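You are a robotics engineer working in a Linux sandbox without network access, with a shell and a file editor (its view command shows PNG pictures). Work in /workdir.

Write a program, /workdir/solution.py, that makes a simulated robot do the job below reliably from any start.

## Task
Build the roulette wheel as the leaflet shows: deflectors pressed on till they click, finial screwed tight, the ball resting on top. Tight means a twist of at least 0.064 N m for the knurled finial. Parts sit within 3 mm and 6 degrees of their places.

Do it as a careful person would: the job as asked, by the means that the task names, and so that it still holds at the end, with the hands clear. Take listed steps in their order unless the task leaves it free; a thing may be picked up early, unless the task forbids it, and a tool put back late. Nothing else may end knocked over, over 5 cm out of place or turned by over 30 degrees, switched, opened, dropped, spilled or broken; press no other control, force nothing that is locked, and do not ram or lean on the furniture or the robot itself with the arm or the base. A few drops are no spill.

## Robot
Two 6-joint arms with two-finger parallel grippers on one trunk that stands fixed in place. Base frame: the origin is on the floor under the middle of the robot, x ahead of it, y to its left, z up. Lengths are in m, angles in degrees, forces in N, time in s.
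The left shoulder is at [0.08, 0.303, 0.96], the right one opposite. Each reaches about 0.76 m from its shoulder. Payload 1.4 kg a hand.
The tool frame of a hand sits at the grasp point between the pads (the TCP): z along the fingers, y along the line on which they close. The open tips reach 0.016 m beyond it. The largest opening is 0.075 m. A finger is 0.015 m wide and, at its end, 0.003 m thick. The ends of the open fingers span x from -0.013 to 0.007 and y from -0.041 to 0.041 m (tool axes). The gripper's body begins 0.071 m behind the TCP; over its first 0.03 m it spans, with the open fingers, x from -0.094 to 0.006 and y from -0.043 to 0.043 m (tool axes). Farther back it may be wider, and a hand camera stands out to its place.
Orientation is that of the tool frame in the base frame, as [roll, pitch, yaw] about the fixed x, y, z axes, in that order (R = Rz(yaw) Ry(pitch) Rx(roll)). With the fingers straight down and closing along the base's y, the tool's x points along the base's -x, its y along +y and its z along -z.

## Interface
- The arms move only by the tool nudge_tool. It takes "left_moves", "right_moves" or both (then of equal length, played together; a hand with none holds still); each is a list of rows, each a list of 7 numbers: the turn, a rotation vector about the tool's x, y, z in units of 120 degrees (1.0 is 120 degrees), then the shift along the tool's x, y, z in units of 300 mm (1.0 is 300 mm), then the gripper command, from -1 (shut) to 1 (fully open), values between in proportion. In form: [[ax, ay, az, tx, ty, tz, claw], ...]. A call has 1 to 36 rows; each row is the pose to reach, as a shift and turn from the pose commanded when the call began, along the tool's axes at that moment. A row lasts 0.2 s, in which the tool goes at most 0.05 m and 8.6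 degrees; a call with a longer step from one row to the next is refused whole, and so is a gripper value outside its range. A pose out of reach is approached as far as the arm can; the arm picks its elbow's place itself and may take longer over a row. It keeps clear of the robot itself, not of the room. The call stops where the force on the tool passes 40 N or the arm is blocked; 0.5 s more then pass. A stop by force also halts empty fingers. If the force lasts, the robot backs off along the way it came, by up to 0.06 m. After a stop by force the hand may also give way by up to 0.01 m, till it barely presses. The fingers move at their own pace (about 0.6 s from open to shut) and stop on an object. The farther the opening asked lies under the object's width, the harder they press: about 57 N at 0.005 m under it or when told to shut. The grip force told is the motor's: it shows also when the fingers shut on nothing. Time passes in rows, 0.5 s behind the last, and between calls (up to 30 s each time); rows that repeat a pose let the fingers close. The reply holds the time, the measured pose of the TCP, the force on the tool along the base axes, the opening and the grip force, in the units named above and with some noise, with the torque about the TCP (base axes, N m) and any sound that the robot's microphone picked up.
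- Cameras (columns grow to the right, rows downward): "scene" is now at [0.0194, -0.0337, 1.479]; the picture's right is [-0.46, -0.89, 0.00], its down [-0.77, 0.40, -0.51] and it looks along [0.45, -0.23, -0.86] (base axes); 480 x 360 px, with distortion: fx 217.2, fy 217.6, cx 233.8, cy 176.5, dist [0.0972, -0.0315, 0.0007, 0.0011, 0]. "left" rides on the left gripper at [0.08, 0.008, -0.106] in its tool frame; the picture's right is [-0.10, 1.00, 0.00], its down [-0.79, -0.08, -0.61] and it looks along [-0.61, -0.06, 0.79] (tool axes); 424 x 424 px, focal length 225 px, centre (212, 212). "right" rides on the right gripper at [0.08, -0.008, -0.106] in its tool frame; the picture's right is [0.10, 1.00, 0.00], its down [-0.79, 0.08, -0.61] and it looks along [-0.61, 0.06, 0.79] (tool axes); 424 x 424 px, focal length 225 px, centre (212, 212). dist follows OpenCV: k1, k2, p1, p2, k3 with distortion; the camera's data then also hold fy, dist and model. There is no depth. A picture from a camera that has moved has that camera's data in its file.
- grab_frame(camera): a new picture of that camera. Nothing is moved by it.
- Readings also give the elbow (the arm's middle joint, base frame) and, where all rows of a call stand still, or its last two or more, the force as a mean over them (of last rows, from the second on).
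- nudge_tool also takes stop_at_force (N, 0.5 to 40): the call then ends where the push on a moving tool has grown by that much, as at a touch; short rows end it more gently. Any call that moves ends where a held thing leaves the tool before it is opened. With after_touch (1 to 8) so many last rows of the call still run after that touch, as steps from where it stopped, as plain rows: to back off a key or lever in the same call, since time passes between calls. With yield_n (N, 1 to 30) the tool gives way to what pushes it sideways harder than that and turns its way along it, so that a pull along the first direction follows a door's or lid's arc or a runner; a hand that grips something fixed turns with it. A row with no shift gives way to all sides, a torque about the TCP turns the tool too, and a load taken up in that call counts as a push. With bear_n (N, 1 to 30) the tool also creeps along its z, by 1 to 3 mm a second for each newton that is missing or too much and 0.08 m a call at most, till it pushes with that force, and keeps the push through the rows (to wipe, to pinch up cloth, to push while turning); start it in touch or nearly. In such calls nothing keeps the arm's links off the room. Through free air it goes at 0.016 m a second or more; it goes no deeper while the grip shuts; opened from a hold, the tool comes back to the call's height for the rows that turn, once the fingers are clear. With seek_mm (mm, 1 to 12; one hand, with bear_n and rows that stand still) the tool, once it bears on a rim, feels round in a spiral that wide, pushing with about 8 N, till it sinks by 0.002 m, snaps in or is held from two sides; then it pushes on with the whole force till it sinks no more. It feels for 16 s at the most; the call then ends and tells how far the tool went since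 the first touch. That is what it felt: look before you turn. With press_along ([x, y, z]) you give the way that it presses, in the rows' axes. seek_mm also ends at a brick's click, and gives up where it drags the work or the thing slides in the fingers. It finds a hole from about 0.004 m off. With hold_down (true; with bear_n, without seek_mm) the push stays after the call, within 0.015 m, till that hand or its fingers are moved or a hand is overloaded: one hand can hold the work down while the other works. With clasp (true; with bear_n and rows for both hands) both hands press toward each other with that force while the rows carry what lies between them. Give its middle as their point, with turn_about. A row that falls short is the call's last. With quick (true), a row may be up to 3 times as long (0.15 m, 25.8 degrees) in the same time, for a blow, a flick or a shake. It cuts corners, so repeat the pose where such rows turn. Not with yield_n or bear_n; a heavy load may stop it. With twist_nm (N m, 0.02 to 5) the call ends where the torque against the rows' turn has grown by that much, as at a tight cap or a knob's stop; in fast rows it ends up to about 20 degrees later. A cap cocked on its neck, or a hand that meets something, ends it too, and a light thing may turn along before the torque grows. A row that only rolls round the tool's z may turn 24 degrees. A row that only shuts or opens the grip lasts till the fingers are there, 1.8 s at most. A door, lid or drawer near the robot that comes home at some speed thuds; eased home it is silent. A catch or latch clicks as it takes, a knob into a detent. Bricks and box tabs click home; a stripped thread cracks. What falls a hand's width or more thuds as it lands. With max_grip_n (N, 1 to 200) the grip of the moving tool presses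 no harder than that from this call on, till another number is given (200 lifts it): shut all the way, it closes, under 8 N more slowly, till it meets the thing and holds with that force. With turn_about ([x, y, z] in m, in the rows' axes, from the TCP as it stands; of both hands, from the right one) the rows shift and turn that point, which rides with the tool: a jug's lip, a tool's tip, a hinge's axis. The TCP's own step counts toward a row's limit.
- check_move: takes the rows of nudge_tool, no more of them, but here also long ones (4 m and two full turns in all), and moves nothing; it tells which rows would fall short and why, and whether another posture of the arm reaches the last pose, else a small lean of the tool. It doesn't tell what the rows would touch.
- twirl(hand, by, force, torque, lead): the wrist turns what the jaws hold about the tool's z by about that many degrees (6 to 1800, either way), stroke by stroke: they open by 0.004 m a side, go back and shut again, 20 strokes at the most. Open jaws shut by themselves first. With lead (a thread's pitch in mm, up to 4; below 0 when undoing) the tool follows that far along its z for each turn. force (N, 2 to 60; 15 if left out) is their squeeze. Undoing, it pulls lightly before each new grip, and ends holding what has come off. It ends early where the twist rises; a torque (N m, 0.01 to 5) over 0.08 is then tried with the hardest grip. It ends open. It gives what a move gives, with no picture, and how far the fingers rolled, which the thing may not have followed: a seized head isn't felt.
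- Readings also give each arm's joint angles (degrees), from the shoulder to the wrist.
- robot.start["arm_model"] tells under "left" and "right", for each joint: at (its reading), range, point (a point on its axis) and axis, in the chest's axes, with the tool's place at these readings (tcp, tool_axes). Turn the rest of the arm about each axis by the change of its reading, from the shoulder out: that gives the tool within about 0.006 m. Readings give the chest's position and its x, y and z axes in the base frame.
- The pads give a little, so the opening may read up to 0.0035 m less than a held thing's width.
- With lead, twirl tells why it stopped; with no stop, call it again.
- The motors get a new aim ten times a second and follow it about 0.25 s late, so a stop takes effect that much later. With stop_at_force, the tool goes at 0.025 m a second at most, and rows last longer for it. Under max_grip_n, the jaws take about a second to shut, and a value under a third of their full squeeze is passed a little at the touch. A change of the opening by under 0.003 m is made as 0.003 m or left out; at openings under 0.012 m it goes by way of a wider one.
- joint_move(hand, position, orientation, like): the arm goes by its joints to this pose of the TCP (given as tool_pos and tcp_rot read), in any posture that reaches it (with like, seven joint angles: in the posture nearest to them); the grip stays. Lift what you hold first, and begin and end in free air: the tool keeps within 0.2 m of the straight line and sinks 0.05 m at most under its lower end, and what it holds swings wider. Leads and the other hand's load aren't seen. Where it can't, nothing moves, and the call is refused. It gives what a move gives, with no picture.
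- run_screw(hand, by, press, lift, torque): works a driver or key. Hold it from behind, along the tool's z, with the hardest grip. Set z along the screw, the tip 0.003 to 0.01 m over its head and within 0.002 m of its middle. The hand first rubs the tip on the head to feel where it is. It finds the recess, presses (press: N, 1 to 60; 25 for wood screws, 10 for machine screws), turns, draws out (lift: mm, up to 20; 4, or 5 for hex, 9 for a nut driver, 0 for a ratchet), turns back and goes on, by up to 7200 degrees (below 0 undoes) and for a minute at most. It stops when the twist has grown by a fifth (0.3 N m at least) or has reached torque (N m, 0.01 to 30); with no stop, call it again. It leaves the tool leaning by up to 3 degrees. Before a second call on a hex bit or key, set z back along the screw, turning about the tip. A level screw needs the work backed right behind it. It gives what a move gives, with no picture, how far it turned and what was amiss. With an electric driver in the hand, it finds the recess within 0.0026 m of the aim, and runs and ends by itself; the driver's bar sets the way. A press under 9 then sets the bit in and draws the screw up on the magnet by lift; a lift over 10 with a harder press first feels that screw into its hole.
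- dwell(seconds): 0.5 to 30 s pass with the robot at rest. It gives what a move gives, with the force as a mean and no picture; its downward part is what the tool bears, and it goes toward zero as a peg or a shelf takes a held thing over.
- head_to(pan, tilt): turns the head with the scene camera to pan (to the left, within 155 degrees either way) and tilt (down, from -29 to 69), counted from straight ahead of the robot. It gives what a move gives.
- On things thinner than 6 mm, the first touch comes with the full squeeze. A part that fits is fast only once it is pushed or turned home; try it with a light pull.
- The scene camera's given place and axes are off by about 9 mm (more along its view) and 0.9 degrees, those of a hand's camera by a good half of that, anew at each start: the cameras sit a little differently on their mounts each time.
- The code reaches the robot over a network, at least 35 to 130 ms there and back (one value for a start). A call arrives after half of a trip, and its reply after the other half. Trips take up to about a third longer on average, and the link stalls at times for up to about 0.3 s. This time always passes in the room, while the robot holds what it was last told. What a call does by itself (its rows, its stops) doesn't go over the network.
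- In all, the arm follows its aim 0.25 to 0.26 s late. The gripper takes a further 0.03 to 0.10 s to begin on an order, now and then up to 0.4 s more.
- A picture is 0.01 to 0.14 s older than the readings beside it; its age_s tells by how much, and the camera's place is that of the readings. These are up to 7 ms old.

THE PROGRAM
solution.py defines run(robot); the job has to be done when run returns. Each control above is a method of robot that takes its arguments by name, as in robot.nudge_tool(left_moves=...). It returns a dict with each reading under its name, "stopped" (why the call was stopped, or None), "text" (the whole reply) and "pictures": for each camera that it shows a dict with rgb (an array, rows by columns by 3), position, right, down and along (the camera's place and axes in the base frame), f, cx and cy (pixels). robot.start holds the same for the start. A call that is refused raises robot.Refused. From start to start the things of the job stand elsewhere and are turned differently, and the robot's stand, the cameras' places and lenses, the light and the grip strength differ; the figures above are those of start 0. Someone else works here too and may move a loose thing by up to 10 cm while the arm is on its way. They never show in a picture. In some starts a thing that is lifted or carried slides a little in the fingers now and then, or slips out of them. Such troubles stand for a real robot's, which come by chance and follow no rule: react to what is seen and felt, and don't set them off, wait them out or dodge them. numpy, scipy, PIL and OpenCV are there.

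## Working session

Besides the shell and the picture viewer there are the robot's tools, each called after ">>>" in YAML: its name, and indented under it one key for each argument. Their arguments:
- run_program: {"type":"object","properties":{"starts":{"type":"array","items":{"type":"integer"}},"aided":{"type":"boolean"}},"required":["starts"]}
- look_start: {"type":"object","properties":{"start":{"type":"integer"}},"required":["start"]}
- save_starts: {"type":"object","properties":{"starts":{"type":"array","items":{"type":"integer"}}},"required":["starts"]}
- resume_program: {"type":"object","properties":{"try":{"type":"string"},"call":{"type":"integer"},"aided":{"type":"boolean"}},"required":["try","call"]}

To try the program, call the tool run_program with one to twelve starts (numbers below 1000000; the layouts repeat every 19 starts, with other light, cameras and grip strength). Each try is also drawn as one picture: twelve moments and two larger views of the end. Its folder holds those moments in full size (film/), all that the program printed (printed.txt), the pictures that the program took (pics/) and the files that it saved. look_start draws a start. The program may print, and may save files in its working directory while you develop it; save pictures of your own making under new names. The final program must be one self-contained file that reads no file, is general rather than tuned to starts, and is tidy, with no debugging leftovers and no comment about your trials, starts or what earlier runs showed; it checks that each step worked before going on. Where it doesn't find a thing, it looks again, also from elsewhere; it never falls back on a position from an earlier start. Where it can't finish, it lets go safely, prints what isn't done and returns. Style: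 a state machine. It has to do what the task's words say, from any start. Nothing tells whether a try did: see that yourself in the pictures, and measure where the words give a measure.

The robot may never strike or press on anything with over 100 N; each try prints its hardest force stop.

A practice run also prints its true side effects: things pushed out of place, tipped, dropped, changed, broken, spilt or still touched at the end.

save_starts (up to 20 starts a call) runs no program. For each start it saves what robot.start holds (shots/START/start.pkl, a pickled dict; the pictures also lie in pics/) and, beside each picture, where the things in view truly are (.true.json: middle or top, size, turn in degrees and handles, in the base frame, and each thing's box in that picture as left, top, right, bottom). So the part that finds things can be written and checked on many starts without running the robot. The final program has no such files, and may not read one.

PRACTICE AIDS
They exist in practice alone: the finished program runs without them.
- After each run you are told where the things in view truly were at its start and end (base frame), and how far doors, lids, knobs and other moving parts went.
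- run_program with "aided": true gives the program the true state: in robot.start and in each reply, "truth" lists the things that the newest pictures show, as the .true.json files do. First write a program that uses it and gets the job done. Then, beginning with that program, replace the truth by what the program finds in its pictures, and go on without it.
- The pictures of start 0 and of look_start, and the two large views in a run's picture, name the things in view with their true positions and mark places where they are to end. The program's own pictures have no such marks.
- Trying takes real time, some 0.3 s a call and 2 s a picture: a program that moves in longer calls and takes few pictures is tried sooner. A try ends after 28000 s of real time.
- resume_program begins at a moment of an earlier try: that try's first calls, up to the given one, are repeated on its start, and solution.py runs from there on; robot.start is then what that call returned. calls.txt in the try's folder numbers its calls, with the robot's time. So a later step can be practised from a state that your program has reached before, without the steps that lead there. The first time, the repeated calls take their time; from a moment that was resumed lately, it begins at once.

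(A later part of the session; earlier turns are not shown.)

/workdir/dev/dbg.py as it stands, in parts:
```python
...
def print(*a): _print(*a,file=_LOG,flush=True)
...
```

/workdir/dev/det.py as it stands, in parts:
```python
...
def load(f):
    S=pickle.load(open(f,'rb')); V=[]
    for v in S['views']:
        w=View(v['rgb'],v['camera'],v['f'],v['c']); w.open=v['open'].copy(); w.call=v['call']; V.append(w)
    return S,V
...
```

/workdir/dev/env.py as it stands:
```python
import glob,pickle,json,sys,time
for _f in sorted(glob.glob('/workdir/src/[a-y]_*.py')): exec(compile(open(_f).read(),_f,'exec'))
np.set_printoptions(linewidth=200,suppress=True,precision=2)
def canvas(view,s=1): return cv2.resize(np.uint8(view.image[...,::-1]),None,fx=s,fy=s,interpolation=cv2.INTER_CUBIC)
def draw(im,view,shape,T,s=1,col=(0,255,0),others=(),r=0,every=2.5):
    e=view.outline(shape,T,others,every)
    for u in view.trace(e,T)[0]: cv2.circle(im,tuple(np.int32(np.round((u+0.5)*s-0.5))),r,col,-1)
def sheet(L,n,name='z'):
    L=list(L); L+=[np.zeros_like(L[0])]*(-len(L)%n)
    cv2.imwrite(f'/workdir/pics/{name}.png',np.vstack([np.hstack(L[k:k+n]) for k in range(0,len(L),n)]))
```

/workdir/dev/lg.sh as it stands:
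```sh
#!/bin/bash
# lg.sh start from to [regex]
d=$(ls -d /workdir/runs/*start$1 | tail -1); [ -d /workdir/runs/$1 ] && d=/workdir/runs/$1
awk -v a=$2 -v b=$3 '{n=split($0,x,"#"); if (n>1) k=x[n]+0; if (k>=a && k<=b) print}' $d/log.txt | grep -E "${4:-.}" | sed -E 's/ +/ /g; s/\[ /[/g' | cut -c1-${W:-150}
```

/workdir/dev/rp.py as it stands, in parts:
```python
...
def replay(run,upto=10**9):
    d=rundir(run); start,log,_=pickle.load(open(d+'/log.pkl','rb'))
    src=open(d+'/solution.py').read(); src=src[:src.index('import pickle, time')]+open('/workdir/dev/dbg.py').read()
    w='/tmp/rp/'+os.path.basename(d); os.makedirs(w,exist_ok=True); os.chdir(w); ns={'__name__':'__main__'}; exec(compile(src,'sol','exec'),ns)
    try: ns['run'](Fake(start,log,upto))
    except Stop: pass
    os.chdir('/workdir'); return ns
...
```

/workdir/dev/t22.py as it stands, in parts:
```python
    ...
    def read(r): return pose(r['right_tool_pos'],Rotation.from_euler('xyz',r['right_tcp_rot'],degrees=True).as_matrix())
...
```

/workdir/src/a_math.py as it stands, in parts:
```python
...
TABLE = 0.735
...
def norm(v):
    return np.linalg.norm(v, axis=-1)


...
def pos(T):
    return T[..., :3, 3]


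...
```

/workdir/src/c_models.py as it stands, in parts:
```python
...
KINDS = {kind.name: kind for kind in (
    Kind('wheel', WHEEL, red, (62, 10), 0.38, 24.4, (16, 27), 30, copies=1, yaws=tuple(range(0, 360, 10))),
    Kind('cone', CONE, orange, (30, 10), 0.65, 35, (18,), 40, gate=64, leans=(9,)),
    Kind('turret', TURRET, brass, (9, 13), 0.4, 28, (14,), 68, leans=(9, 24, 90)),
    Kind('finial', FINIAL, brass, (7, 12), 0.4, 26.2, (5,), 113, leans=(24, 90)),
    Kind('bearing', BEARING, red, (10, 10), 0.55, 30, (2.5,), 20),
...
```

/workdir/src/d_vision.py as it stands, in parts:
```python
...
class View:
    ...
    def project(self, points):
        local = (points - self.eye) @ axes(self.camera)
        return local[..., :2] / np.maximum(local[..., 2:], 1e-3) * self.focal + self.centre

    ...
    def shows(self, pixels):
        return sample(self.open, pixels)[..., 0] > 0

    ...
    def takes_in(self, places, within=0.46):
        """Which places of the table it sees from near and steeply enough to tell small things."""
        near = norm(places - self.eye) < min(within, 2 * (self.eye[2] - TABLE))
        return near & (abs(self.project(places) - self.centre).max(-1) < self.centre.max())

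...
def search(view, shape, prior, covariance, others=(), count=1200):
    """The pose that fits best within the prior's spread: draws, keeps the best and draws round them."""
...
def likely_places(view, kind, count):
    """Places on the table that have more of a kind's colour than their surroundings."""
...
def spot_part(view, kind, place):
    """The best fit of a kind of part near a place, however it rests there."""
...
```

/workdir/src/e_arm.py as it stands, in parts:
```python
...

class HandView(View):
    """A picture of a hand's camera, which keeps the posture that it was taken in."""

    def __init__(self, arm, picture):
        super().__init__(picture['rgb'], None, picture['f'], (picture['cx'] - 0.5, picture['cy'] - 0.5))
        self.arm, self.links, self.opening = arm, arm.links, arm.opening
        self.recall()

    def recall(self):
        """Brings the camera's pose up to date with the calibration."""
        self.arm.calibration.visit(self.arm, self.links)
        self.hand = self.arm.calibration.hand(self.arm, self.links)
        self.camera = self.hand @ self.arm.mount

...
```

View /workdir/runs/044_start45/film.png

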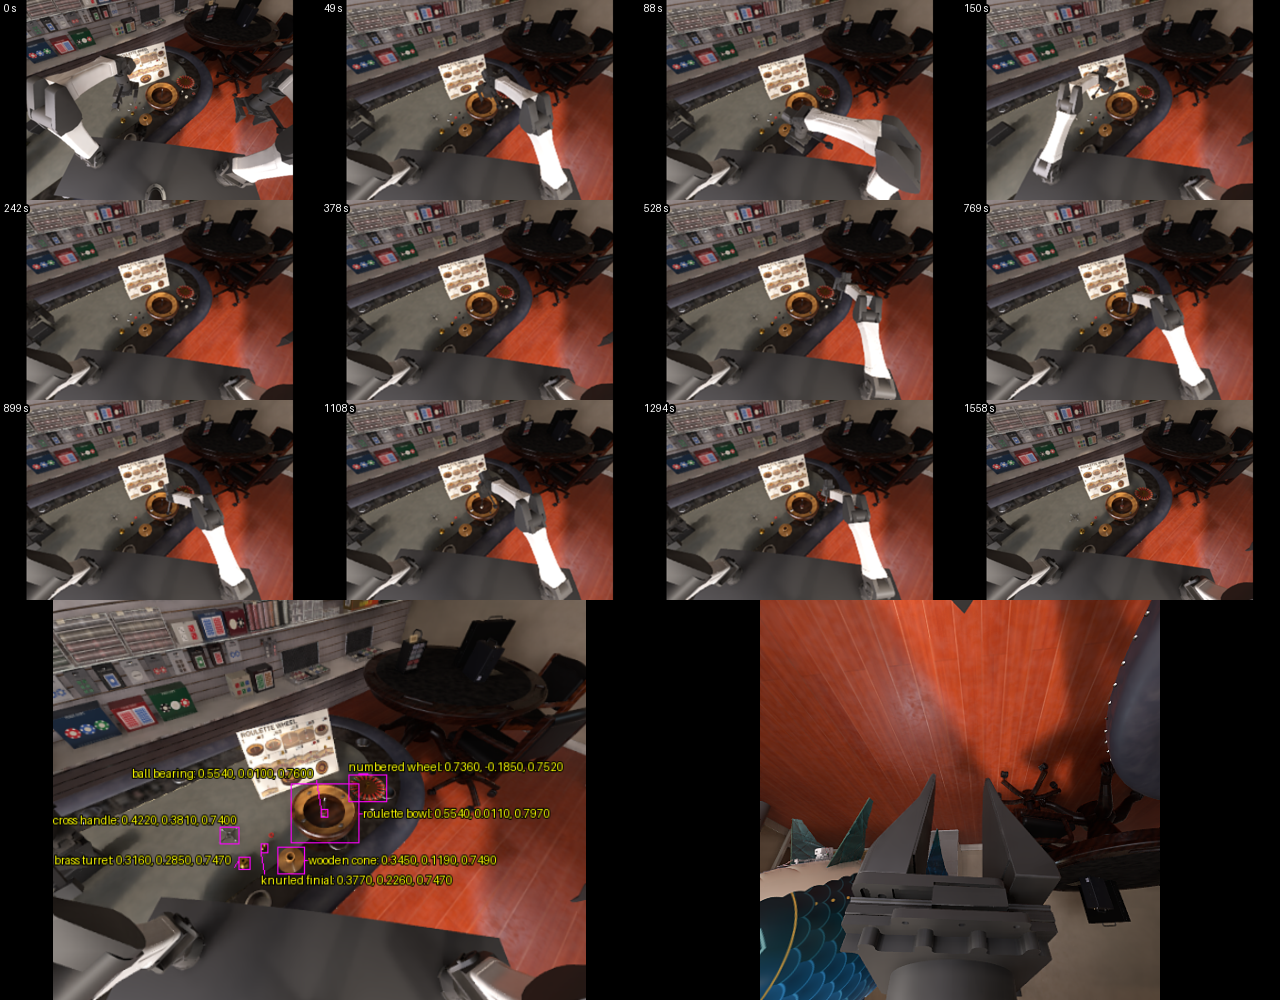

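```bash
cd /workdir && grep -n "carry defl" runs/044_start45/log.txt | tail -7; W=110 dev/lg.sh 45 335 440 'carry|gripped|held|aligned|dab|lower|blocked|STOP|FIT' | head -40; cat dev/rp.py
```

```text
339:carry deflector inf None None table None #255
346:carry deflector 5.06 left 41.00 seat [0.   0.1  0.05] #259
383:carry deflector 7.74 right 49.00 seat [0.1  0.   0.05] #308
423:carry deflector 5.77 right 49.00 seat [0.1  0.   0.05] #359
542:carry deflector 2.68 right 49.00 table [0.33 0.2  0.73] #493
548:carry deflector 6.62 right 41.00 seat [0.1  0.   0.05] #505
555:carry deflector 6.97 right 41.00 seat [0.1  0.   0.05] #509
held 0.54 30 [-2.06 -0.29 -0.48 -0.02 0.34 0. ] #342
dab 1 [-0.9 1.89 4.74] [0. 0. 0.] [-1. -0.8 0.8] #342
lower 11.00 [-0.99 2.34 10.97] [0.3 -0.3 -0.5] None #343
held 0.59 30 [-2.08 -0.27 -0.48 -0. 0.35 -0.42] #351
dab 2 [-0.12 0.43 4.68] [0. 0. 0.] [0. -0.2 0.8] #351
lower 0.00 [-1.53 0.6 1.35] [-2.1 -0.7 8.7] None #352
 STOPPED stopped in row 8 (right hand): the arm was blocked; the commanded pose is now th call 353
lower 0.00 [3.28 1.1 7.22] [-1.1 -0.4 -0.1] stopped in row 8 (right hand): the arm was blocked; the commanded 
 STOPPED stopped in row 21 (right hand): the arm was blocked (hand on something outside); call 354
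lower 0.00 [-14.25 -2.82 -6.55] [-1.7 -0.1 0.8] stopped in row 21 (right hand): the arm was blocked (hand on s
lower 11.00 [-24.86 -5.85 -3.61] [4.8 2.6 -1.9] None #355
blocked [26.02 10.18 6.92 5.49] [0.3 0.7 -0.9] #358
FIT: something is in the way of the right hand
carry deflector 5.77 right 49.00 seat [0.1 0. 0.05] #359
STATE FIT 10 688.20 cpu 86 #359
held 0.57 31 [-2.52 -0.31 -0.63 -0.05 -0.16 -0.5 ] #361
aligned 18.00 [-0.37 -0.14 -1.47 -0.17 0.16 0.03] #364
held 0.58 31 [-3.2 -0.29 -0.83 -0.06 -0.23 -0.11] #365
held 0.34 44 [1.37 -0.6 0.62 0.01 0.33 0.71] #374
dab 0 [-2.16 -1.48 0.44] [0. 0. 0.] [-1.2 -0.7 2.7] #374
lower 0.00 [-3.56 -1.54 -2.48] [-0.6 -0.7 6.1] None #375
 STOPPED stopped in row 8 (right hand): the arm was blocked; the commanded pose is now th call 376
lower 0.00 [2.22 -0.12 3.74] [0.7 -0.2 0.1] stopped in row 8 (right hand): the arm was blocked; the commanded 
 STOPPED stopped in row 19 (right hand): the arm was blocked (hand on something outside); call 377
lower 0.00 [-13.85 -4.33 -8.84] [0.4 0.3 0.4] stopped in row 19 (right hand): the arm was blocked (hand on som
lower 11.00 [-13.38 -4.22 11.23] [2.6 1.3 -1.2] None #378
held 0.51 28 [-2.61 -0.38 -0.59 -0.04 0.07 -0.54] #383
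dab 1 [0.3 0.23 5.68] [0. 0. 0.] [-0.1 -0.4 0.1] #383
lower 0.00 [-1.23 -0.42 0.16] [-0.1 0.9 7.9] None #384
 STOPPED stopped in row 8 (right hand): the arm was blocked; the commanded pose is now th call 385
lower 0.00 [3.08 1.52 6.1 ] [-0.2 0.1 0.9] stopped in row 8 (right hand): the arm was blocked; the commanded p
 STOPPED stopped in row 19 (right hand): the arm was blocked (hand on something outside); call 386
lower 0.00 [-9.55 -1.03 -5.65] [-0.3 -0.1 0.8] stopped in row 19 (right hand): the arm was blocked (hand on so
lower 11.00 [-10.12 -1.82 8.71] [0.4 1.1 -0.4] None #387
held 0.47 31 [-1.48 -0.65 -0.19 -0.05 0.27 -0.57] #396
dab 2 [-0.81 -0.19 1.3 ] [0. 0. 0.] [-1. -1. 0.3] #396
lower 0.00 [-2.87 0.26 -1.72] [2.4 1.4 6.7] None #397
 STOPPED stopped in row 8 (right hand): the arm was blocked; the commanded pose is now th call 398
lower 0.00 [2. 1.44 3.14] [-0.2 -0.3 0. ] stopped in row 8 (right hand): the arm was blocked; the commanded po
 STOPPED stopped in row 19 (right hand): the arm was blocked (hand on something outside); call 399
"""replay(run, upto): runs the run's own program on its logged replies; returns the namespace"""
import pickle,os,sys,glob
class Stop(BaseException): pass
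class Fake:
    class Refused(Exception): pass
    def __init__(s,start,log,upto): s.start=start; s.log=log; s.k=0; s.upto=upto
    def __getattr__(s,name):
        def call(**kw):
            if s.k>=min(s.upto,len(s.log)): raise Stop()
            n,_,rep,_=s.log[s.k]; s.k+=1
            assert n==name,(n,name,s.k)
            if 'refused' in rep: raise s.Refused(rep['refused'])
            return rep
        return call
def rundir(r): return sorted(glob.glob(f'/workdir/runs/*_start{r}'))[-1] if str(r).isdigit() else f'/workdir/runs/{r}'
def replay(run,upto=10**9):
    d=rundir(run); start,log,_=pickle.load(open(d+'/log.pkl','rb'))
    src=open(d+'/solution.py').read(); src=src[:src.index('import pickle, time')]+open('/workdir/dev/dbg.py').read()
    w='/tmp/rp/'+os.path.basename(d); os.makedirs(w,exist_ok=True); os.chdir(w); ns={'__name__':'__main__'}; exec(compile(src,'sol','exec'),ns)
    try: ns['run'](Fake(start,log,upto))
    except Stop: pass
    os.chdir('/workdir'); return ns
if __name__=='__main__':
    ns=replay(sys.argv[1],int(sys.argv[2]) if len(sys.argv)>2 else 10**9); d=rundir(sys.argv[1])
    pickle.dump(ns['ROBOT'].marks,open(d+'/marks.pkl','wb')); os.system(f'cp /tmp/rp/{os.path.basename(d)}/log.txt {d}/log2.txt')
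```

```bash
cd /workdir && W=100 dev/lg.sh 45 320 345 'gripped|held|aligned|dab|rests|lower|blocked|HEARD|FIT'; echo; W=100 dev/lg.sh 45 509 560 'gripped|dab|rests|lower|blocked|HEARD|FIT|TRUTH' | head -12; echo; W=100 dev/lg.sh 44 330 364 'gripped|dab|rests|lower|blocked|HEARD|FIT'; echo;  grep -A32 "carry deflector.*right 45" runs/044_start51/log.txt | grep -E 'gripped|dab|rests|lower|blocked|HEARD|FIT' | cut -c1-100;  python3 dev/ov.py 45 45 342:defl@ 351:defl@ 351:defl 365:defl@ 374:defl@ 383:defl@ 396:defl@ 396:defl
```

```text
gripped 13.60 50.30 [0.25 -0.35 0.55 0.05 -0.11 0.24] #321
STATE FIT 10 639.30 cpu 85 #322
held 0.58 30 [-2.13 -0.26 -0.47 -0.01 0.28 -0.5 ] #326
aligned 18.00 [-0.63 -0.99 -0.22 0.1 0.04 -0.09] #328
held 0.63 30 [-2.65 -0.22 -0.66 -0.05 -0.06 0.4 ] #329
held 0.65 29 [-3.92 -0.14 -1.08 -0.03 0.14 0.12] #332
dab 0 [1.39 1.59 6.71] [0. 0. 0.] [-2. -1.9 1.1] #332
rests [5.62 0.93 6. ] #332
lower 11.00 [5.63 1.05 8.55] [1. 0.4 -1. ] None #333
held 0.54 30 [-2.06 -0.29 -0.48 -0.02 0.34 0. ] #342
dab 1 [-0.9 1.89 4.74] [0. 0. 0.] [-1. -0.8 0.8] #342
rests [-0.9 1.89 4.74] #342
lower 11.00 [-0.99 2.34 10.97] [0.3 -0.3 -0.5] None #343

gripped 13.60 50.00 [0.2 -0.43 -0.28 -0.17 -0.13 -0.06] #524
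STATE FIT 10 960.30 cpu 94 #525
dab 0 [0.54 -0.38 5.71] [0. 0. 0.] [-6.7 -3.3 1.1] #542
rests [-0.32 -0.25 6. ] #542
 HEARD snap call 543
lower 0.00 [-1.96 1.15 -1.19] [0.4 0.7 6.8] snap None #543
 TRUTH diamond deflector [-0.59 -104.74 55. ] yaw 179.0 tilt 0
 TRUTH diamond deflector [104.05 -1.32 55. ] yaw 180.0 tilt 0
 TRUTH diamond deflector [0.64 103.32 55. ] yaw 180.0 tilt 0

STATE FIT 10 628.20 cpu 96 #330
dab 0 [0.45 0.12 4.83] [0. 0. 0.] [-2.5 0.9 1.2] #342
rests [-1.83 2.96 6. ] #342
lower 11.00 [-1.56 3.35 10.33] [2. -1.3 0.1] None #343
dab 1 [1.11 -0.35 7.03] [0. 0. 0.] [0.6 0.7 2.8] #352
rests [3.11 -2.82 6. ] #352
lower 11.00 [1.89 -2.27 7.44] [0.4 0. -0.7] None #353
dab 2 [-0.46 -0.2 5.62] [0. 0. 0.] [0.1 -0.4 0.1] #360
rests [-0.46 -0.2 5.62] #360
 HEARD snap call 361
lower 0.00 [-1.72 0.65 -1.79] [1.6 0.4 5.3] snap None #361

gripped 13.60 52.40 [-0.8   0.06 -1.18 -0.04 -0.11 -0.09] #227
STATE FIT 10 413.60 cpu 62 #228
dab 0 [0.15 0.49 1.51] [0. 0. 0.] [-1.3 -1.   1.2] #241
rests [0.15 0.49 1.51] #241
   HEARD snap call 242
lower 0.00 [-1.09 -0.02 -2.29] [2.9 2.1 8.7] snap None #242
```

View /workdir/pics/z.png

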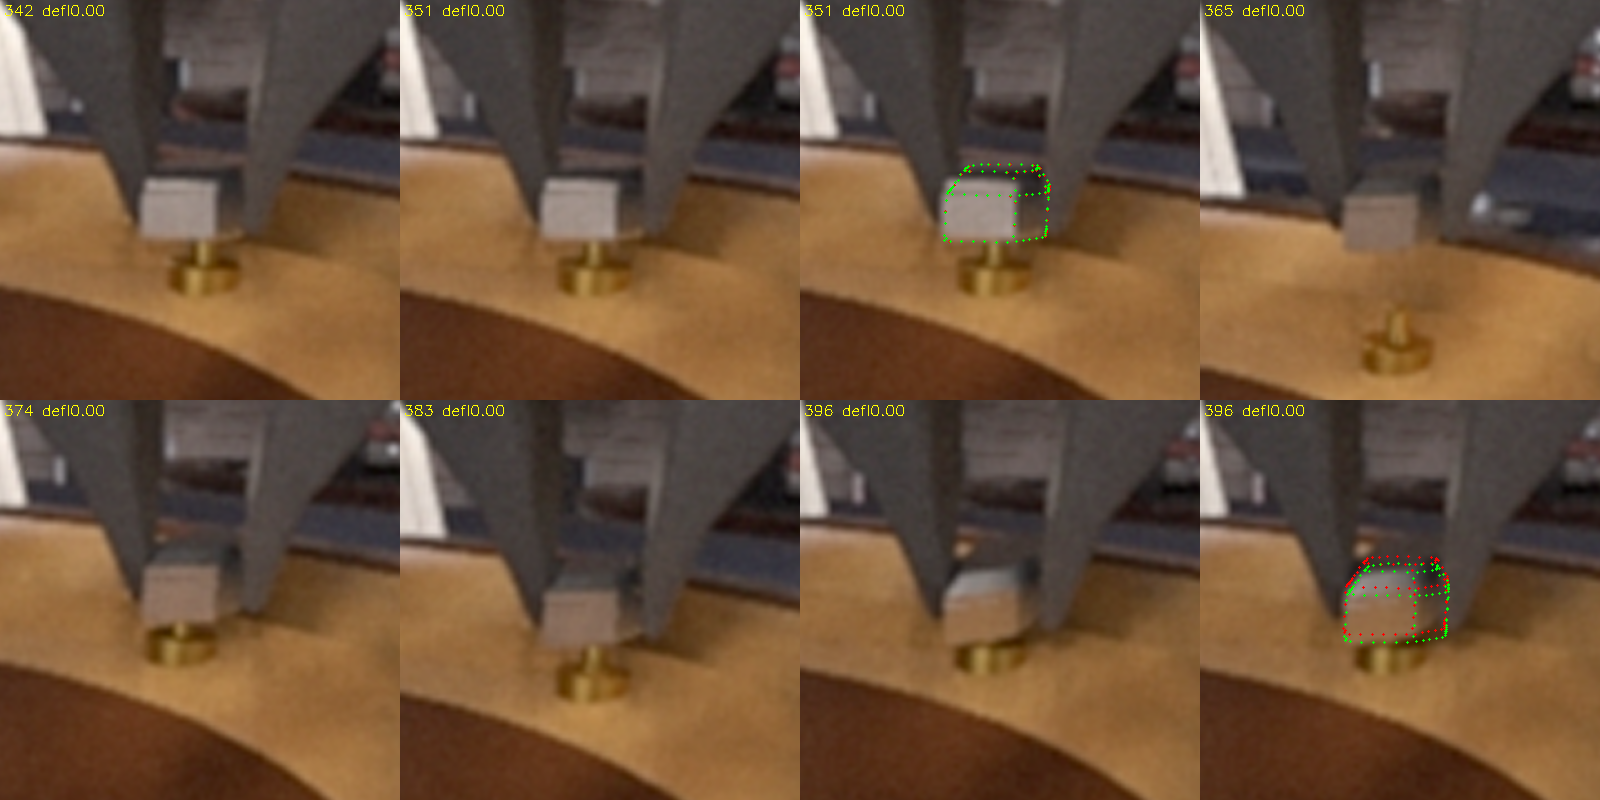

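```bash
cd /workdir && python3 - <<'E'
import pickle,re
import numpy as np
for st in (44,45,51,39):
    s,log,m=pickle.load(open(f'runs/044_start{st}/log.pkl','rb'))
    for i,(n,kw,r,_) in enumerate(log):
        if 'out of reach' in r.get('text',''):
            side='left' if 'left_moves' in kw else 'right'
            t=r['text']; k=t.index('out of reach')
            print(st,i+1,side,len(kw[side+'_moves']),r[side+'_tool_pos'],r[side+'_joint angles'],t[max(0,k-60):k+230].replace('\n',' '))
E
W=110 dev/lg.sh 51 700 860 'gripped|held|aligned|dab|rests|lower|blocked|ends|stroke|FIT|height|TRUTH' | tail -22
```

```text
44 1 right 5 [0.3031, -0.3834, 1.0303] [-16.1, 7.0, 0.0, 85.7, 87.5, 90.2, -16.2] 90.2, -16.2] right_elbow: [0.11, -0.314, 1.2219] right hand out of reach, approached as far as the arm can: row 4 (row 4: joint 4 at its end (1 is at the shoulder); short by 0.005 m and 0.0 degrees) right joints allow a turn about the tool's z of: [140.0, -100.0] chest position: [0.0, 0.00
44 3 left 5 [0.26, 0.2958, 1.0319] [1.2, -4.9, 0.0, 97.4, 87.6, 90.3, 1.1] 6, 90.3, 1.1] left_elbow: [0.0569, 0.3001, 1.223] left hand out of reach, approached as far as the arm can: row 4 (row 4: joint 4 at its end (1 is at the shoulder); short by 0.004 m and 0.0 degrees) right_tool_pos: [0.1766, -0.4647, 1.0695] right_tcp_rot: [179.9, 20.0, 125.2] right_force: 
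44 85 left 29 [0.1943, 0.2202, 0.879] [44.8, -20.5, 0.0, 144.6, 53.0, 90.6, -55.5] 90.6, -55.5] left_elbow: [0.0091, 0.3511, 1.2069] left hand out of reach, approached as far as the arm can: row 24 (row 24: the arm would meet the robot's body; short by 0.016 m and 8.0 degrees) right_tool_pos: [0.1753, -0.4648, 1.0678] right_tcp_rot: [179.6, 20.0, 125.0] right_force: [0.2
45 1 right 5 [0.2865, -0.4186, 1.0317] [-23.4, 6.2, 0.0, 86.2, 87.7, 90.6, -23.2] .6, -23.2] right_elbow: [0.1049, -0.319, 1.2218] right hand out of reach, approached as far as the arm can: row 4 (row 4: joint 4 at its end (1 is at the shoulder); short by 0.004 m and 0.0 degrees) right joints allow a turn about the tool's z of: [150.0, -90.0] chest position: [0.0001, -0
45 3 left 5 [0.3364, 0.2017, 1.0256] [16.8, 14.8, 0.0, 77.4, 87.7, 89.4, 16.5] .7, 89.4, 16.5] left_elbow: [0.144, 0.275, 1.215] left hand out of reach, approached as far as the arm can: row 4 (row 4: joint 4 at its end (1 is at the shoulder); short by 0.012 m and 0.0 degrees) right_tool_pos: [0.1769, -0.4661, 1.0699] right_tcp_rot: [179.9, 20.2, 125.5] right_force: 
45 43 right 18 [0.2048, -0.0189, 0.8685] [60.8, 19.1, 0.0, 107.5, 48.4, 85.4, -3.7] 5.4, -3.7] right_elbow: [0.112, -0.2071, 1.2091] right hand out of reach, approached as far as the arm can: row 16 (row 16: the arm would meet the robot's body; short by 0.022 m and 3.0 degrees) right joints allow a turn about the tool's z of: [120.0, 0.0] chest position: [0.0001, -0.0001,
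51 1 right 5 [0.2855, -0.4244, 1.0327] [-24.4, 6.1, 0.0, 86.1, 87.4, 90.6, -24.2]  90.6, -24.2] right_elbow: [0.104, -0.32, 1.223] right hand out of reach, approached as far as the arm can: row 5 (row 5: joint 4 at its end (1 is at the shoulder); short by 0.005 m and 0.0 degrees) right joints allow a turn about the tool's z of: [150.0, -90.0] chest position: [-0.0001, 0
51 3 left 5 [0.3358, 0.2095, 1.0258] [16.0, 14.0, 0.0, 78.3, 87.4, 90.3, 16.1] , 90.3, 16.1] left_elbow: [0.1411, 0.2771, 1.216] left hand out of reach, approached as far as the arm can: row 4 (row 4: joint 4 at its end (1 is at the shoulder); short by 0.01 m and 0.0 degrees) right_tool_pos: [0.1765, -0.464, 1.0718] right_tcp_rot: [-179.9, 19.9, 125.3] right_force: [
39 1 right 1 [0.2243, -0.3231, 1.0272] [-6.4, -12.7, 0.0, 105.0, 87.6, 89.7, -7.0] .7, -7.0] right_elbow: [0.0219, -0.2959, 1.2181] right hand out of reach, approached as far as the arm can: row 1 (row 1: joint 4 at its end (1 is at the shoulder); short by 0.011 m and 0.0 degrees) right joints allow a turn about the tool's z of: [40.0, -30.0] chest position: [-0.0001, 0.
39 3 left 5 [0.3163, 0.3477, 1.0313] [-8.7, 8.0, 0.0, 84.3, 87.7, 90.7, -8.5] , 90.7, -8.5] left_elbow: [0.1161, 0.3092, 1.221] left hand out of reach, approached as far as the arm can: row 4 (row 4: joint 4 at its end (1 is at the shoulder); short by 0.005 m and 0.0 degrees) right_tool_pos: [0.1741, -0.4638, 1.068] right_tcp_rot: [179.9, 19.5, 125.4] right_force: [
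rests [-0.64 0.72 6.59] #735
ends 50.00 -45.00 #735
stroke 0.00 -44.24 5.88 [-0.05 0.17 7. ] [-2.5 2.1 -0.5] [-0.1, 0.1, -0.01] False #736
stroke 49.61 -44.37 5.62 [0.53 1.66 2.47] [-6. 2.5 0.1] [-0.05, 0.0, 0.06] False #746
stroke 49.65 -44.45 5.35 [0.89 0.29 3.16] [-2.1 1.2 -0.2] [-0.08, 0.03, 0.03] False #755
stroke 49.84 -44.51 5.09 [-0.15 -0.26 2.45] [-5.7 2.4 -0.2] [0.0, -0.11, 0.06] False #760
stroke 50.21 -44.55 4.83 [0.88 0.28 1.66] [-2. 0.2 -0.3] [0.02, 0.03, 0.01] False #765
stroke 49.81 -44.47 4.57 [0.65 -1.05 2.23] [1.8 0.1 0.1] [-0.01, 0.13, 0.02] False #770
stroke 49.94 -44.40 4.31 [0.62 1.21 5.98] [2.8 -1.1 1.5] [0.04, -0.01, 0.08] False #775
stroke 50.20 -44.42 4.04 [-0.41 0.42 0.45] [-4.7 1.8 0.5] [0.01, -0.18, 0.05] False #780
stroke 49.76 -44.24 3.78 [0.37 -0.9 7.57] [-3. 1.5 0.4] [-0.02, 0.01, 0.03] False #791
stroke 50.04 -44.41 3.52 [0.66 0.44 1.66] [-2.8 0.4 -1.6] [-0.01, -0.07, 0.03] False #796
stroke 50.11 -44.67 3.26 [0.56 -0.01 5.35] [3.1 -1.7 2.4] [0.09, 0.12, 0.04] False #803
stroke 49.68 -44.50 2.99 [1.31 -1.02 1.35] [3.8 -2.5 0.6] [0.0, 0.11, 0.02] False #812
stroke 49.96 -44.71 2.73 [-0.36 -1.13 1.93] [5.3 -3.4 1.4] [0.01, 0.16, 0.03] False #817
stroke 50.09 -44.57 2.47 [0.72 0.54 0.05] [-1.6 1.3 3.1] [0.07, 0.01, 0.06] False #824
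stroke 49.93 -44.55 2.21 [1.43 -0.95 6.45] [-5. 2.9 0.6] [0.03, -0.02, 0.08] False #833
stroke 50.01 -44.26 1.94 [0.12 -1.19 -0.37] [-5.1 3.1 -0.8] [-0.02, -0.02, 0.02] False #838
blocked [2.78 2.85 2.01 1.71 3.3 3.29] [2.5 -1.9 0.3] #845
FIT: something is in the way of the left hand
height finial 0.78 2.00 #850
 TRUTH knurled finial [0. 0. 127.] yaw -126.0 tilt 0
```

```bash
cd /workdir && sed -n 618,640p runs/044_start44/log.txt | cut -c1-120; grep -n "found cone" runs/044_start44/log.txt; python3 - <<'E'
import pickle,re,glob,os
import numpy as np
for d in sorted(glob.glob('runs/0[34]*')):
    if not os.path.exists(d+'/log.pkl'): continue
    try: s,log,m=pickle.load(open(d+'/log.pkl','rb'))
    except Exception: continue
    for i,(n,kw,r,_) in enumerate(log):
        if 'left the tool' in str(r.get('stopped')):
            side='left' if 'left_moves' in kw else 'right'
            k=i
            while not log[k][1].get('max_grip_n'): k-=1
            print(d[5:],i+1,side,len(kw[side+'_moves']),r['stopped'][:20],'calls since grip',i-k,'dt',round(r['clock']-log[k][2]['clock'],1),'moved',np.round(np.subtract(r[side+'_tool_pos'],log[k][2][side+'_tool_pos']),3),'w',log[k][2][side+'_gripper_width'],r[side+'_gripper_width'],r.get('heard'))
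E
```

```text
settled [-0.25  0.06  0.18  0.12  0.23 -0.  ] #636
see cone 1.16 232 2.45 [-0.23 -0.26  0.25  0.14 -0.   -0.03] #637
gripped 34.70 54.00 [-0.4  -0.18 -0.74 -0.09 -0.08  0.06] #638
STATE FIT 6 1022.90 cpu 121 #639
   STOPPED stopped in row 5 (left hand): the held thing left the tool; the commanded pose i call 640
FIT: the left arm was stopped: stopped in row 5 (left hand): the held thing left the tool; the commanded pose is now the
STATE RECOVER 6 1022.90 cpu 122 #640
STATE CHOOSE 6 1022.90 cpu 122 #641
carry cone 0.78 left 21.00 seat [0.   0.   0.04] #641
STATE FIT 6 1022.90 cpu 122 #641
FIT: the cone slipped out of the fingers
STATE RECOVER 6 1022.90 cpu 122 #642
STATE CHOOSE 6 1022.90 cpu 122 #643
STATE SEARCH 6 1022.90 cpu 122 #643
STATE CHOOSE 6 1022.90 cpu 122 #643
STATE SEARCH 6 1022.90 cpu 122 #643
STATE SURVEY 6 1022.90 cpu 122 #643
see turret 0.83 56 1.75 [-1.9   9.81 -5.57 -0.06  0.49  0.01] #646
scan right [ 0.34 -0.15  0.74] 939 #646
see turret 1.19 104 1.94 [ 0.07 -1.17 -0.78 -1.14  0.25 -0.01] #649
see collar 1.11 47 1.44 [ 0.13  0.73 -0.82  0.01 -1.87  0.07] #649
see cross 0.52 136 7.72 [ 3.15  1.14 -4.63 -0.41 -0.23  0.59] #649
scan left [0.34 0.21 0.74] 806 #649
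51:found cone [0.32 0.17 0.75] 0.03 #65
711:found cone [0.32 0.17 0.75] 0.04 #713
036_start0 80 right 7 stopped in row 7 (ri calls since grip 1 dt 2.0 moved [-0.002 -0.001  0.038] w 0.0116 0.0 None
037_start15 394 right 12 stopped in row 10 (r calls since grip 142 dt 165.9 moved [-0.277 -0.336  0.15 ] w 0.0114 0.0 None
044_start44 640 left 5 stopped in row 5 (le calls since grip 2 dt 3.5 moved [0.    0.    0.103] w 0.0347 0.0 None
044_start45 565 right 7 stopped in row 7 (ri calls since grip 1 dt 1.7 moved [ 0.001 -0.     0.035] w 0.0199 0.0 None
044_start45 769 right 7 stopped in row 7 (ri calls since grip 1 dt 2.3 moved [0.001 0.001 0.038] w 0.0231 0.0 None
044_start45 937 right 5 stopped in row 5 (ri calls since grip 3 dt 3.7 moved [ 0.005 -0.062  0.051] w 0.0217 0.0 None
044_start45 969 right 5 stopped in row 5 (ri calls since grip 3 dt 4.4 moved [0.043 0.012 0.059] w 0.0217 0.0 None
```

```bash
cd /workdir && grep -E "^(found|try|close|scan|No close)" runs/044_start44/log.txt | sed -E 's/ +/ /g' | cut -c1-90 | head -64
```

```text
scan right [ 0.62 -0.19 0.74] 938 #26
scan right [ 0.42 -0.21 0.74] 761 #28
scan left [0.26 0.09 0.74] 606 #31
scan left [0.46 0.29 0.74] 524 #33
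scan left [0.26 0.31 0.74] 398 #35
scan right [ 0.26 -0.29 0.74] 247 #38
scan right [0.72 0.01 0.74] 233 #40
scan right [0.7 0.07 0.74] 225 #42
scan left [0.64 0.09 0.74] 203 #45
scan right [ 0.22 -0.11 0.74] 181 #48
scan right [ 0.58 -0.43 0.74] 103 #50
scan left [0.3 0.41 0.74] 82 #53
scan right [ 0.82 -0.31 0.74] 80 #56
scan right [ 0.78 -0.23 0.74] 78 #58
scan right [0.76 0.07 0.74] 78 #60
scan left [0.18 0.17 0.74] 68 #63
scan left [0.66 0.15 0.74] 68 #65
try wheel [ 0.73 -0.08 0.75] 0.09 [True, True, True] #65
found wheel [ 0.73 -0.08 0.75] 0.09 #65
try cone [0.32 0.17 0.75] 0.03 [True, True] #65
found cone [0.32 0.17 0.75] 0.03 #65
try turret [0.24 0.1 0.75] 0.01 [True] #65
close 1.40 #68
found turret [0.24 0.1 0.75] 0.01 #68
try finial [0.45 0.38 0.75] 0.00 [True, True] #68
found finial [0.45 0.38 0.75] 0.00 #68
try bearing [ 0.6 -0.23 0.74] 0.00 [True, True] #68
found bearing [ 0.6 -0.23 0.74] 0.00 #68
try collar [0.39 0.31 0.74] 0.00 [True, True] #68
found collar [0.39 0.31 0.74] 0.00 #68
try ball [ 0.6 -0.15 0.75] 0.00 [False, False] #68
close 1.30 #71
found ball [ 0.61 -0.15 0.74] 0.00 #71
try spacer [ 0.54 -0.16 0.74] 0.01 [True, True, True] #71
found spacer [ 0.54 -0.16 0.74] 0.01 #71
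try deflector [0.27 0.29 0.74] 0.01 [True] #71
close 0.50 #74
found deflector [0.27 0.29 0.74] 0.01 #74
try deflector [0.31 0.37 0.74] 0.00 [True] #74
close 0.53 #76
found deflector [0.31 0.37 0.74] 0.01 #76
try deflector [0.24 0.39 0.74] 0.01 [True, True] #76
found deflector [0.24 0.39 0.74] 0.01 #76
try deflector [ 0.66 -0.27 0.74] 0.00 [False, False] #76
close 0.09 #79
try deflector [ 0.66 -0.23 0.74] 0.00 [False, False, False] #79
close 0.13 #81
try deflector [ 0.52 -0.18 0.74] 0.01 [False] #81
close 0.09 #83
try deflector [0.16 0.2 0.74] 0.01 [False] #83
No close look at a possible deflector: the left arm was stopped: out of reach
try deflector [ 0.67 -0.42 0.74] 0.00 [False] #85
close 0.06 #88
scan right [ 0.34 -0.15 0.74] 832 #254
scan left [0.48 0.25 0.74] 741 #257
scan right [ 0.62 -0.27 0.74] 617 #260
scan left [0.28 0.33 0.74] 508 #263
scan right [ 0.46 -0.39 0.74] 397 #266
scan right [ 0.28 -0.35 0.74] 292 #268
scan left [0.7 0.07 0.74] 279 #271
scan left [0.24 0.07 0.74] 251 #274
scan right [ 0.76 -0.27 0.74] 233 #277
scan left [0.64 0.09 0.74] 223 #280
scan right [ 0.5 -0.17 0.74] 204 #283
```

```bash
cd /workdir && cat > dev/t_miss.py <<'E'
"""t_miss.py start upto kind x y : why a part was missed in the survey's views"""
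import sys; sys.path.insert(0,'/workdir/dev')
from rp import *
import rp
st,upto,name=sys.argv[1],int(sys.argv[2]),sys.argv[3]; xy=list(map(float,sys.argv[4:6]))
ns=replay(st,upto); globals().update(ns); print=ns['_print']
tb=None
import gc
views=sorted([o for o in gc.get_objects() if type(o).__name__=='HandView'],key=lambda v:v.call)
kind=KINDS[name]; P=np.array(xy+[TABLE]); L=[]
for v in views:
    v.recall()
    if not (v.takes_in(P[None])[0] and abs(v.project(P[None])-212).max()<205): continue
    pl=list(likely_places(v,kind,8)); d=[round(norm(p-P)*1e3) for p in pl]
    f=spot_part(v,kind,P)
    print(v.call,'dist',round(norm(v.eye-P),2),'shows',v.shows(v.project(P[None]))[0],'places',d,'score',round(f.score,2),np.round(pos(f.pose),3))
    c=v.project(P[None])[0]; A=np.array([[-4,0,200+4*c[0]],[0,-4,200+4*c[1]]])
    im=cv2.warpAffine(np.uint8(v.image[...,::-1]*(0.5+0.5*v.open[...,None])),A,(400,400),flags=cv2.INTER_CUBIC); L.append(im)
cv2.imwrite('/workdir/pics/z.png',np.hstack(L[:4]))
E
sed -i 's/    except Stop: pass/    except Stop as e: ns["_exc"]=e/' dev/rp.py
OMP_NUM_THREADS=1 python3 dev/t_miss.py 44 71 cross 0.441 0.262
```

```text
33 dist 0.26 shows True places [5, 107] score 0.27 [0.44 0.26 0.73]
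35 dist 0.35 shows False places [39, 169, 239, 37, 172, 276] score -0.04 [0.43 0.25 0.73]
53 dist 0.35 shows True places [2, 103, 170, 171, 237] score 0.26 [0.44 0.26 0.73]
```

View /workdir/pics/z.png

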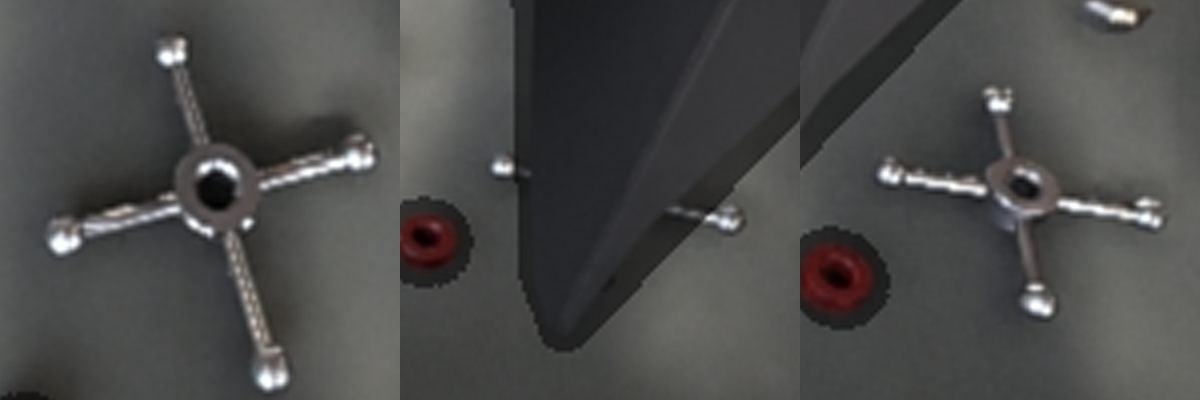

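```bash
cd /workdir && OMP_NUM_THREADS=1 python3 dev/t_miss.py 44 71 deflector 0.542 0.225; grep -E "^(found|try|close)" runs/044_start45/log.txt | sed -E 's/ +/ /g' | cut -c1-90 | grep -E "defl|close" | head -40
```

```text
33 dist 0.31 shows True places [5, 73, 144, 128, 96, 108] score 0.16 [0.54 0.22 0.73]
35 dist 0.43 shows False places [131, 97, 275, 283, 344, 370, 222] score 0.0 [0.53 0.22 0.73]
42 dist 0.35 shows False places [] score 0.0 [0.53 0.22 0.73]
53 dist 0.43 shows True places [73, 5, 147, 276, 94, 131, 283, 345] score 0.17 [0.54 0.22 0.73]
close 1.27 #89
close 1.46 #92
try deflector [0.47 0.26 0.74] 0.00 [False, False] #92
close 0.43 #95
found deflector [0.47 0.26 0.74] 0.00 #95
try deflector [0.48 0.19 0.74] 0.00 [True, False] #95
close 0.18 #97
try deflector [0.41 0.26 0.74] 0.01 [True, True, False] #97
found deflector [0.41 0.26 0.74] 0.01 #97
try deflector [0.44 0.15 0.74] 0.01 [True, False] #97
close 0.21 #100
try deflector [0.48 0.19 0.74] 0.01 [True, True, True] #250
found deflector [0.48 0.19 0.74] 0.01 #250
try deflector [0.44 0.15 0.74] 0.01 [True] #250
close 0.31 #253
found deflector [0.44 0.15 0.74] 0.01 #253
close 1.34 #576
```

View /workdir/pics/z.png

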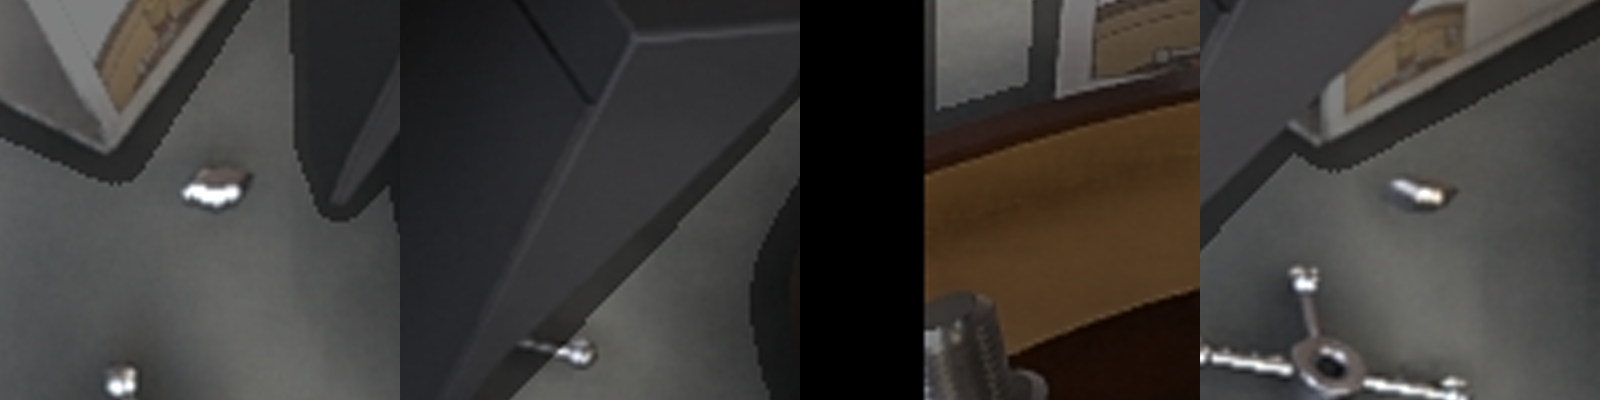

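```bash
cd /workdir && cat > dev/t_close.py <<'E'
import pickle,re,glob,os,sys,collections
import numpy as np
R=collections.defaultdict(lambda:([],[]))
for d in sorted(sum([glob.glob(f'/workdir/runs/{p}*') for p in sys.argv[1:]],[])):
    if not os.path.exists(d+'/log.pkl'): continue
    s,log,m=pickle.load(open(d+'/log.pkl','rb')); L=open(d+'/log.txt').read().split('\n'); last=None
    for l in L:
        if l.startswith('try'):
            last=(l.split()[1],np.array(re.search(r'\[([^\]]*)\]',l).group(1).split(),float))
        elif l.startswith('close') and last:
            k=int(l.split('#')[1]); T=log[k-1][2].get('truth')
            if T is None: continue
            ok=any(last[0] in t['name'].split()[-1] or last[0] in t['name'].split()[0] for t in T if np.linalg.norm(np.subtract(t['centre'],last[1])[:2])<0.02)
            R[last[0]][0 if ok else 1].append(float(l.split()[1]))
for k,(a,b) in R.items(): print(k,'TRUE',sorted(a)[:14],len(a),'FALSE',sorted(b)[::-1][:14],len(b))
E
python3 dev/t_close.py 035 036 037 040 042 044
```

```text
cone TRUE [1.15, 1.16, 1.16, 1.19, 1.2, 1.22, 1.25, 1.26, 1.3, 1.33, 1.34, 1.34, 1.34, 1.36] 17 FALSE [1.37, 1.35] 2
turret TRUE [0.64, 0.7, 1.15, 1.15, 1.17, 1.21, 1.22, 1.27, 1.33, 1.4] 10 FALSE [1.48] 1
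finial TRUE [0.89, 0.94, 1.07, 1.07, 1.13, 1.14, 1.15] 7 FALSE [0.85, 0.79] 2
ball TRUE [1.3, 1.46, 1.49, 1.51, 1.51, 1.51, 1.52, 1.54, 1.54, 1.57, 1.6, 1.6, 1.6, 1.67] 14 FALSE [1.61] 1
deflector TRUE [0.18, 0.21, 0.31, 0.32, 0.33, 0.35, 0.39, 0.4, 0.41, 0.42, 0.43, 0.43, 0.43, 0.43] 29 FALSE [0.57, 0.5, 0.35, 0.25, 0.24, 0.23, 0.21, 0.21, 0.19, 0.15, 0.15, 0.13, 0.13, 0.12] 28
collar TRUE [1.1, 1.1, 1.24, 1.26, 1.27, 1.27, 1.29] 7 FALSE [] 0
spacer TRUE [1.24, 1.33, 1.34, 1.36, 1.41, 1.42, 1.52] 7 FALSE [1.37, 0.34, 0.25, 0.22] 4
bearing TRUE [0.95, 0.97, 1.09, 1.11, 1.14, 1.16, 1.25] 7 FALSE [0.84] 1
wheel TRUE [0.75, 0.76, 0.84] 3 FALSE [0.87, 0.83] 2
cross TRUE [0.45, 0.48, 0.7] 3 FALSE [] 0
```

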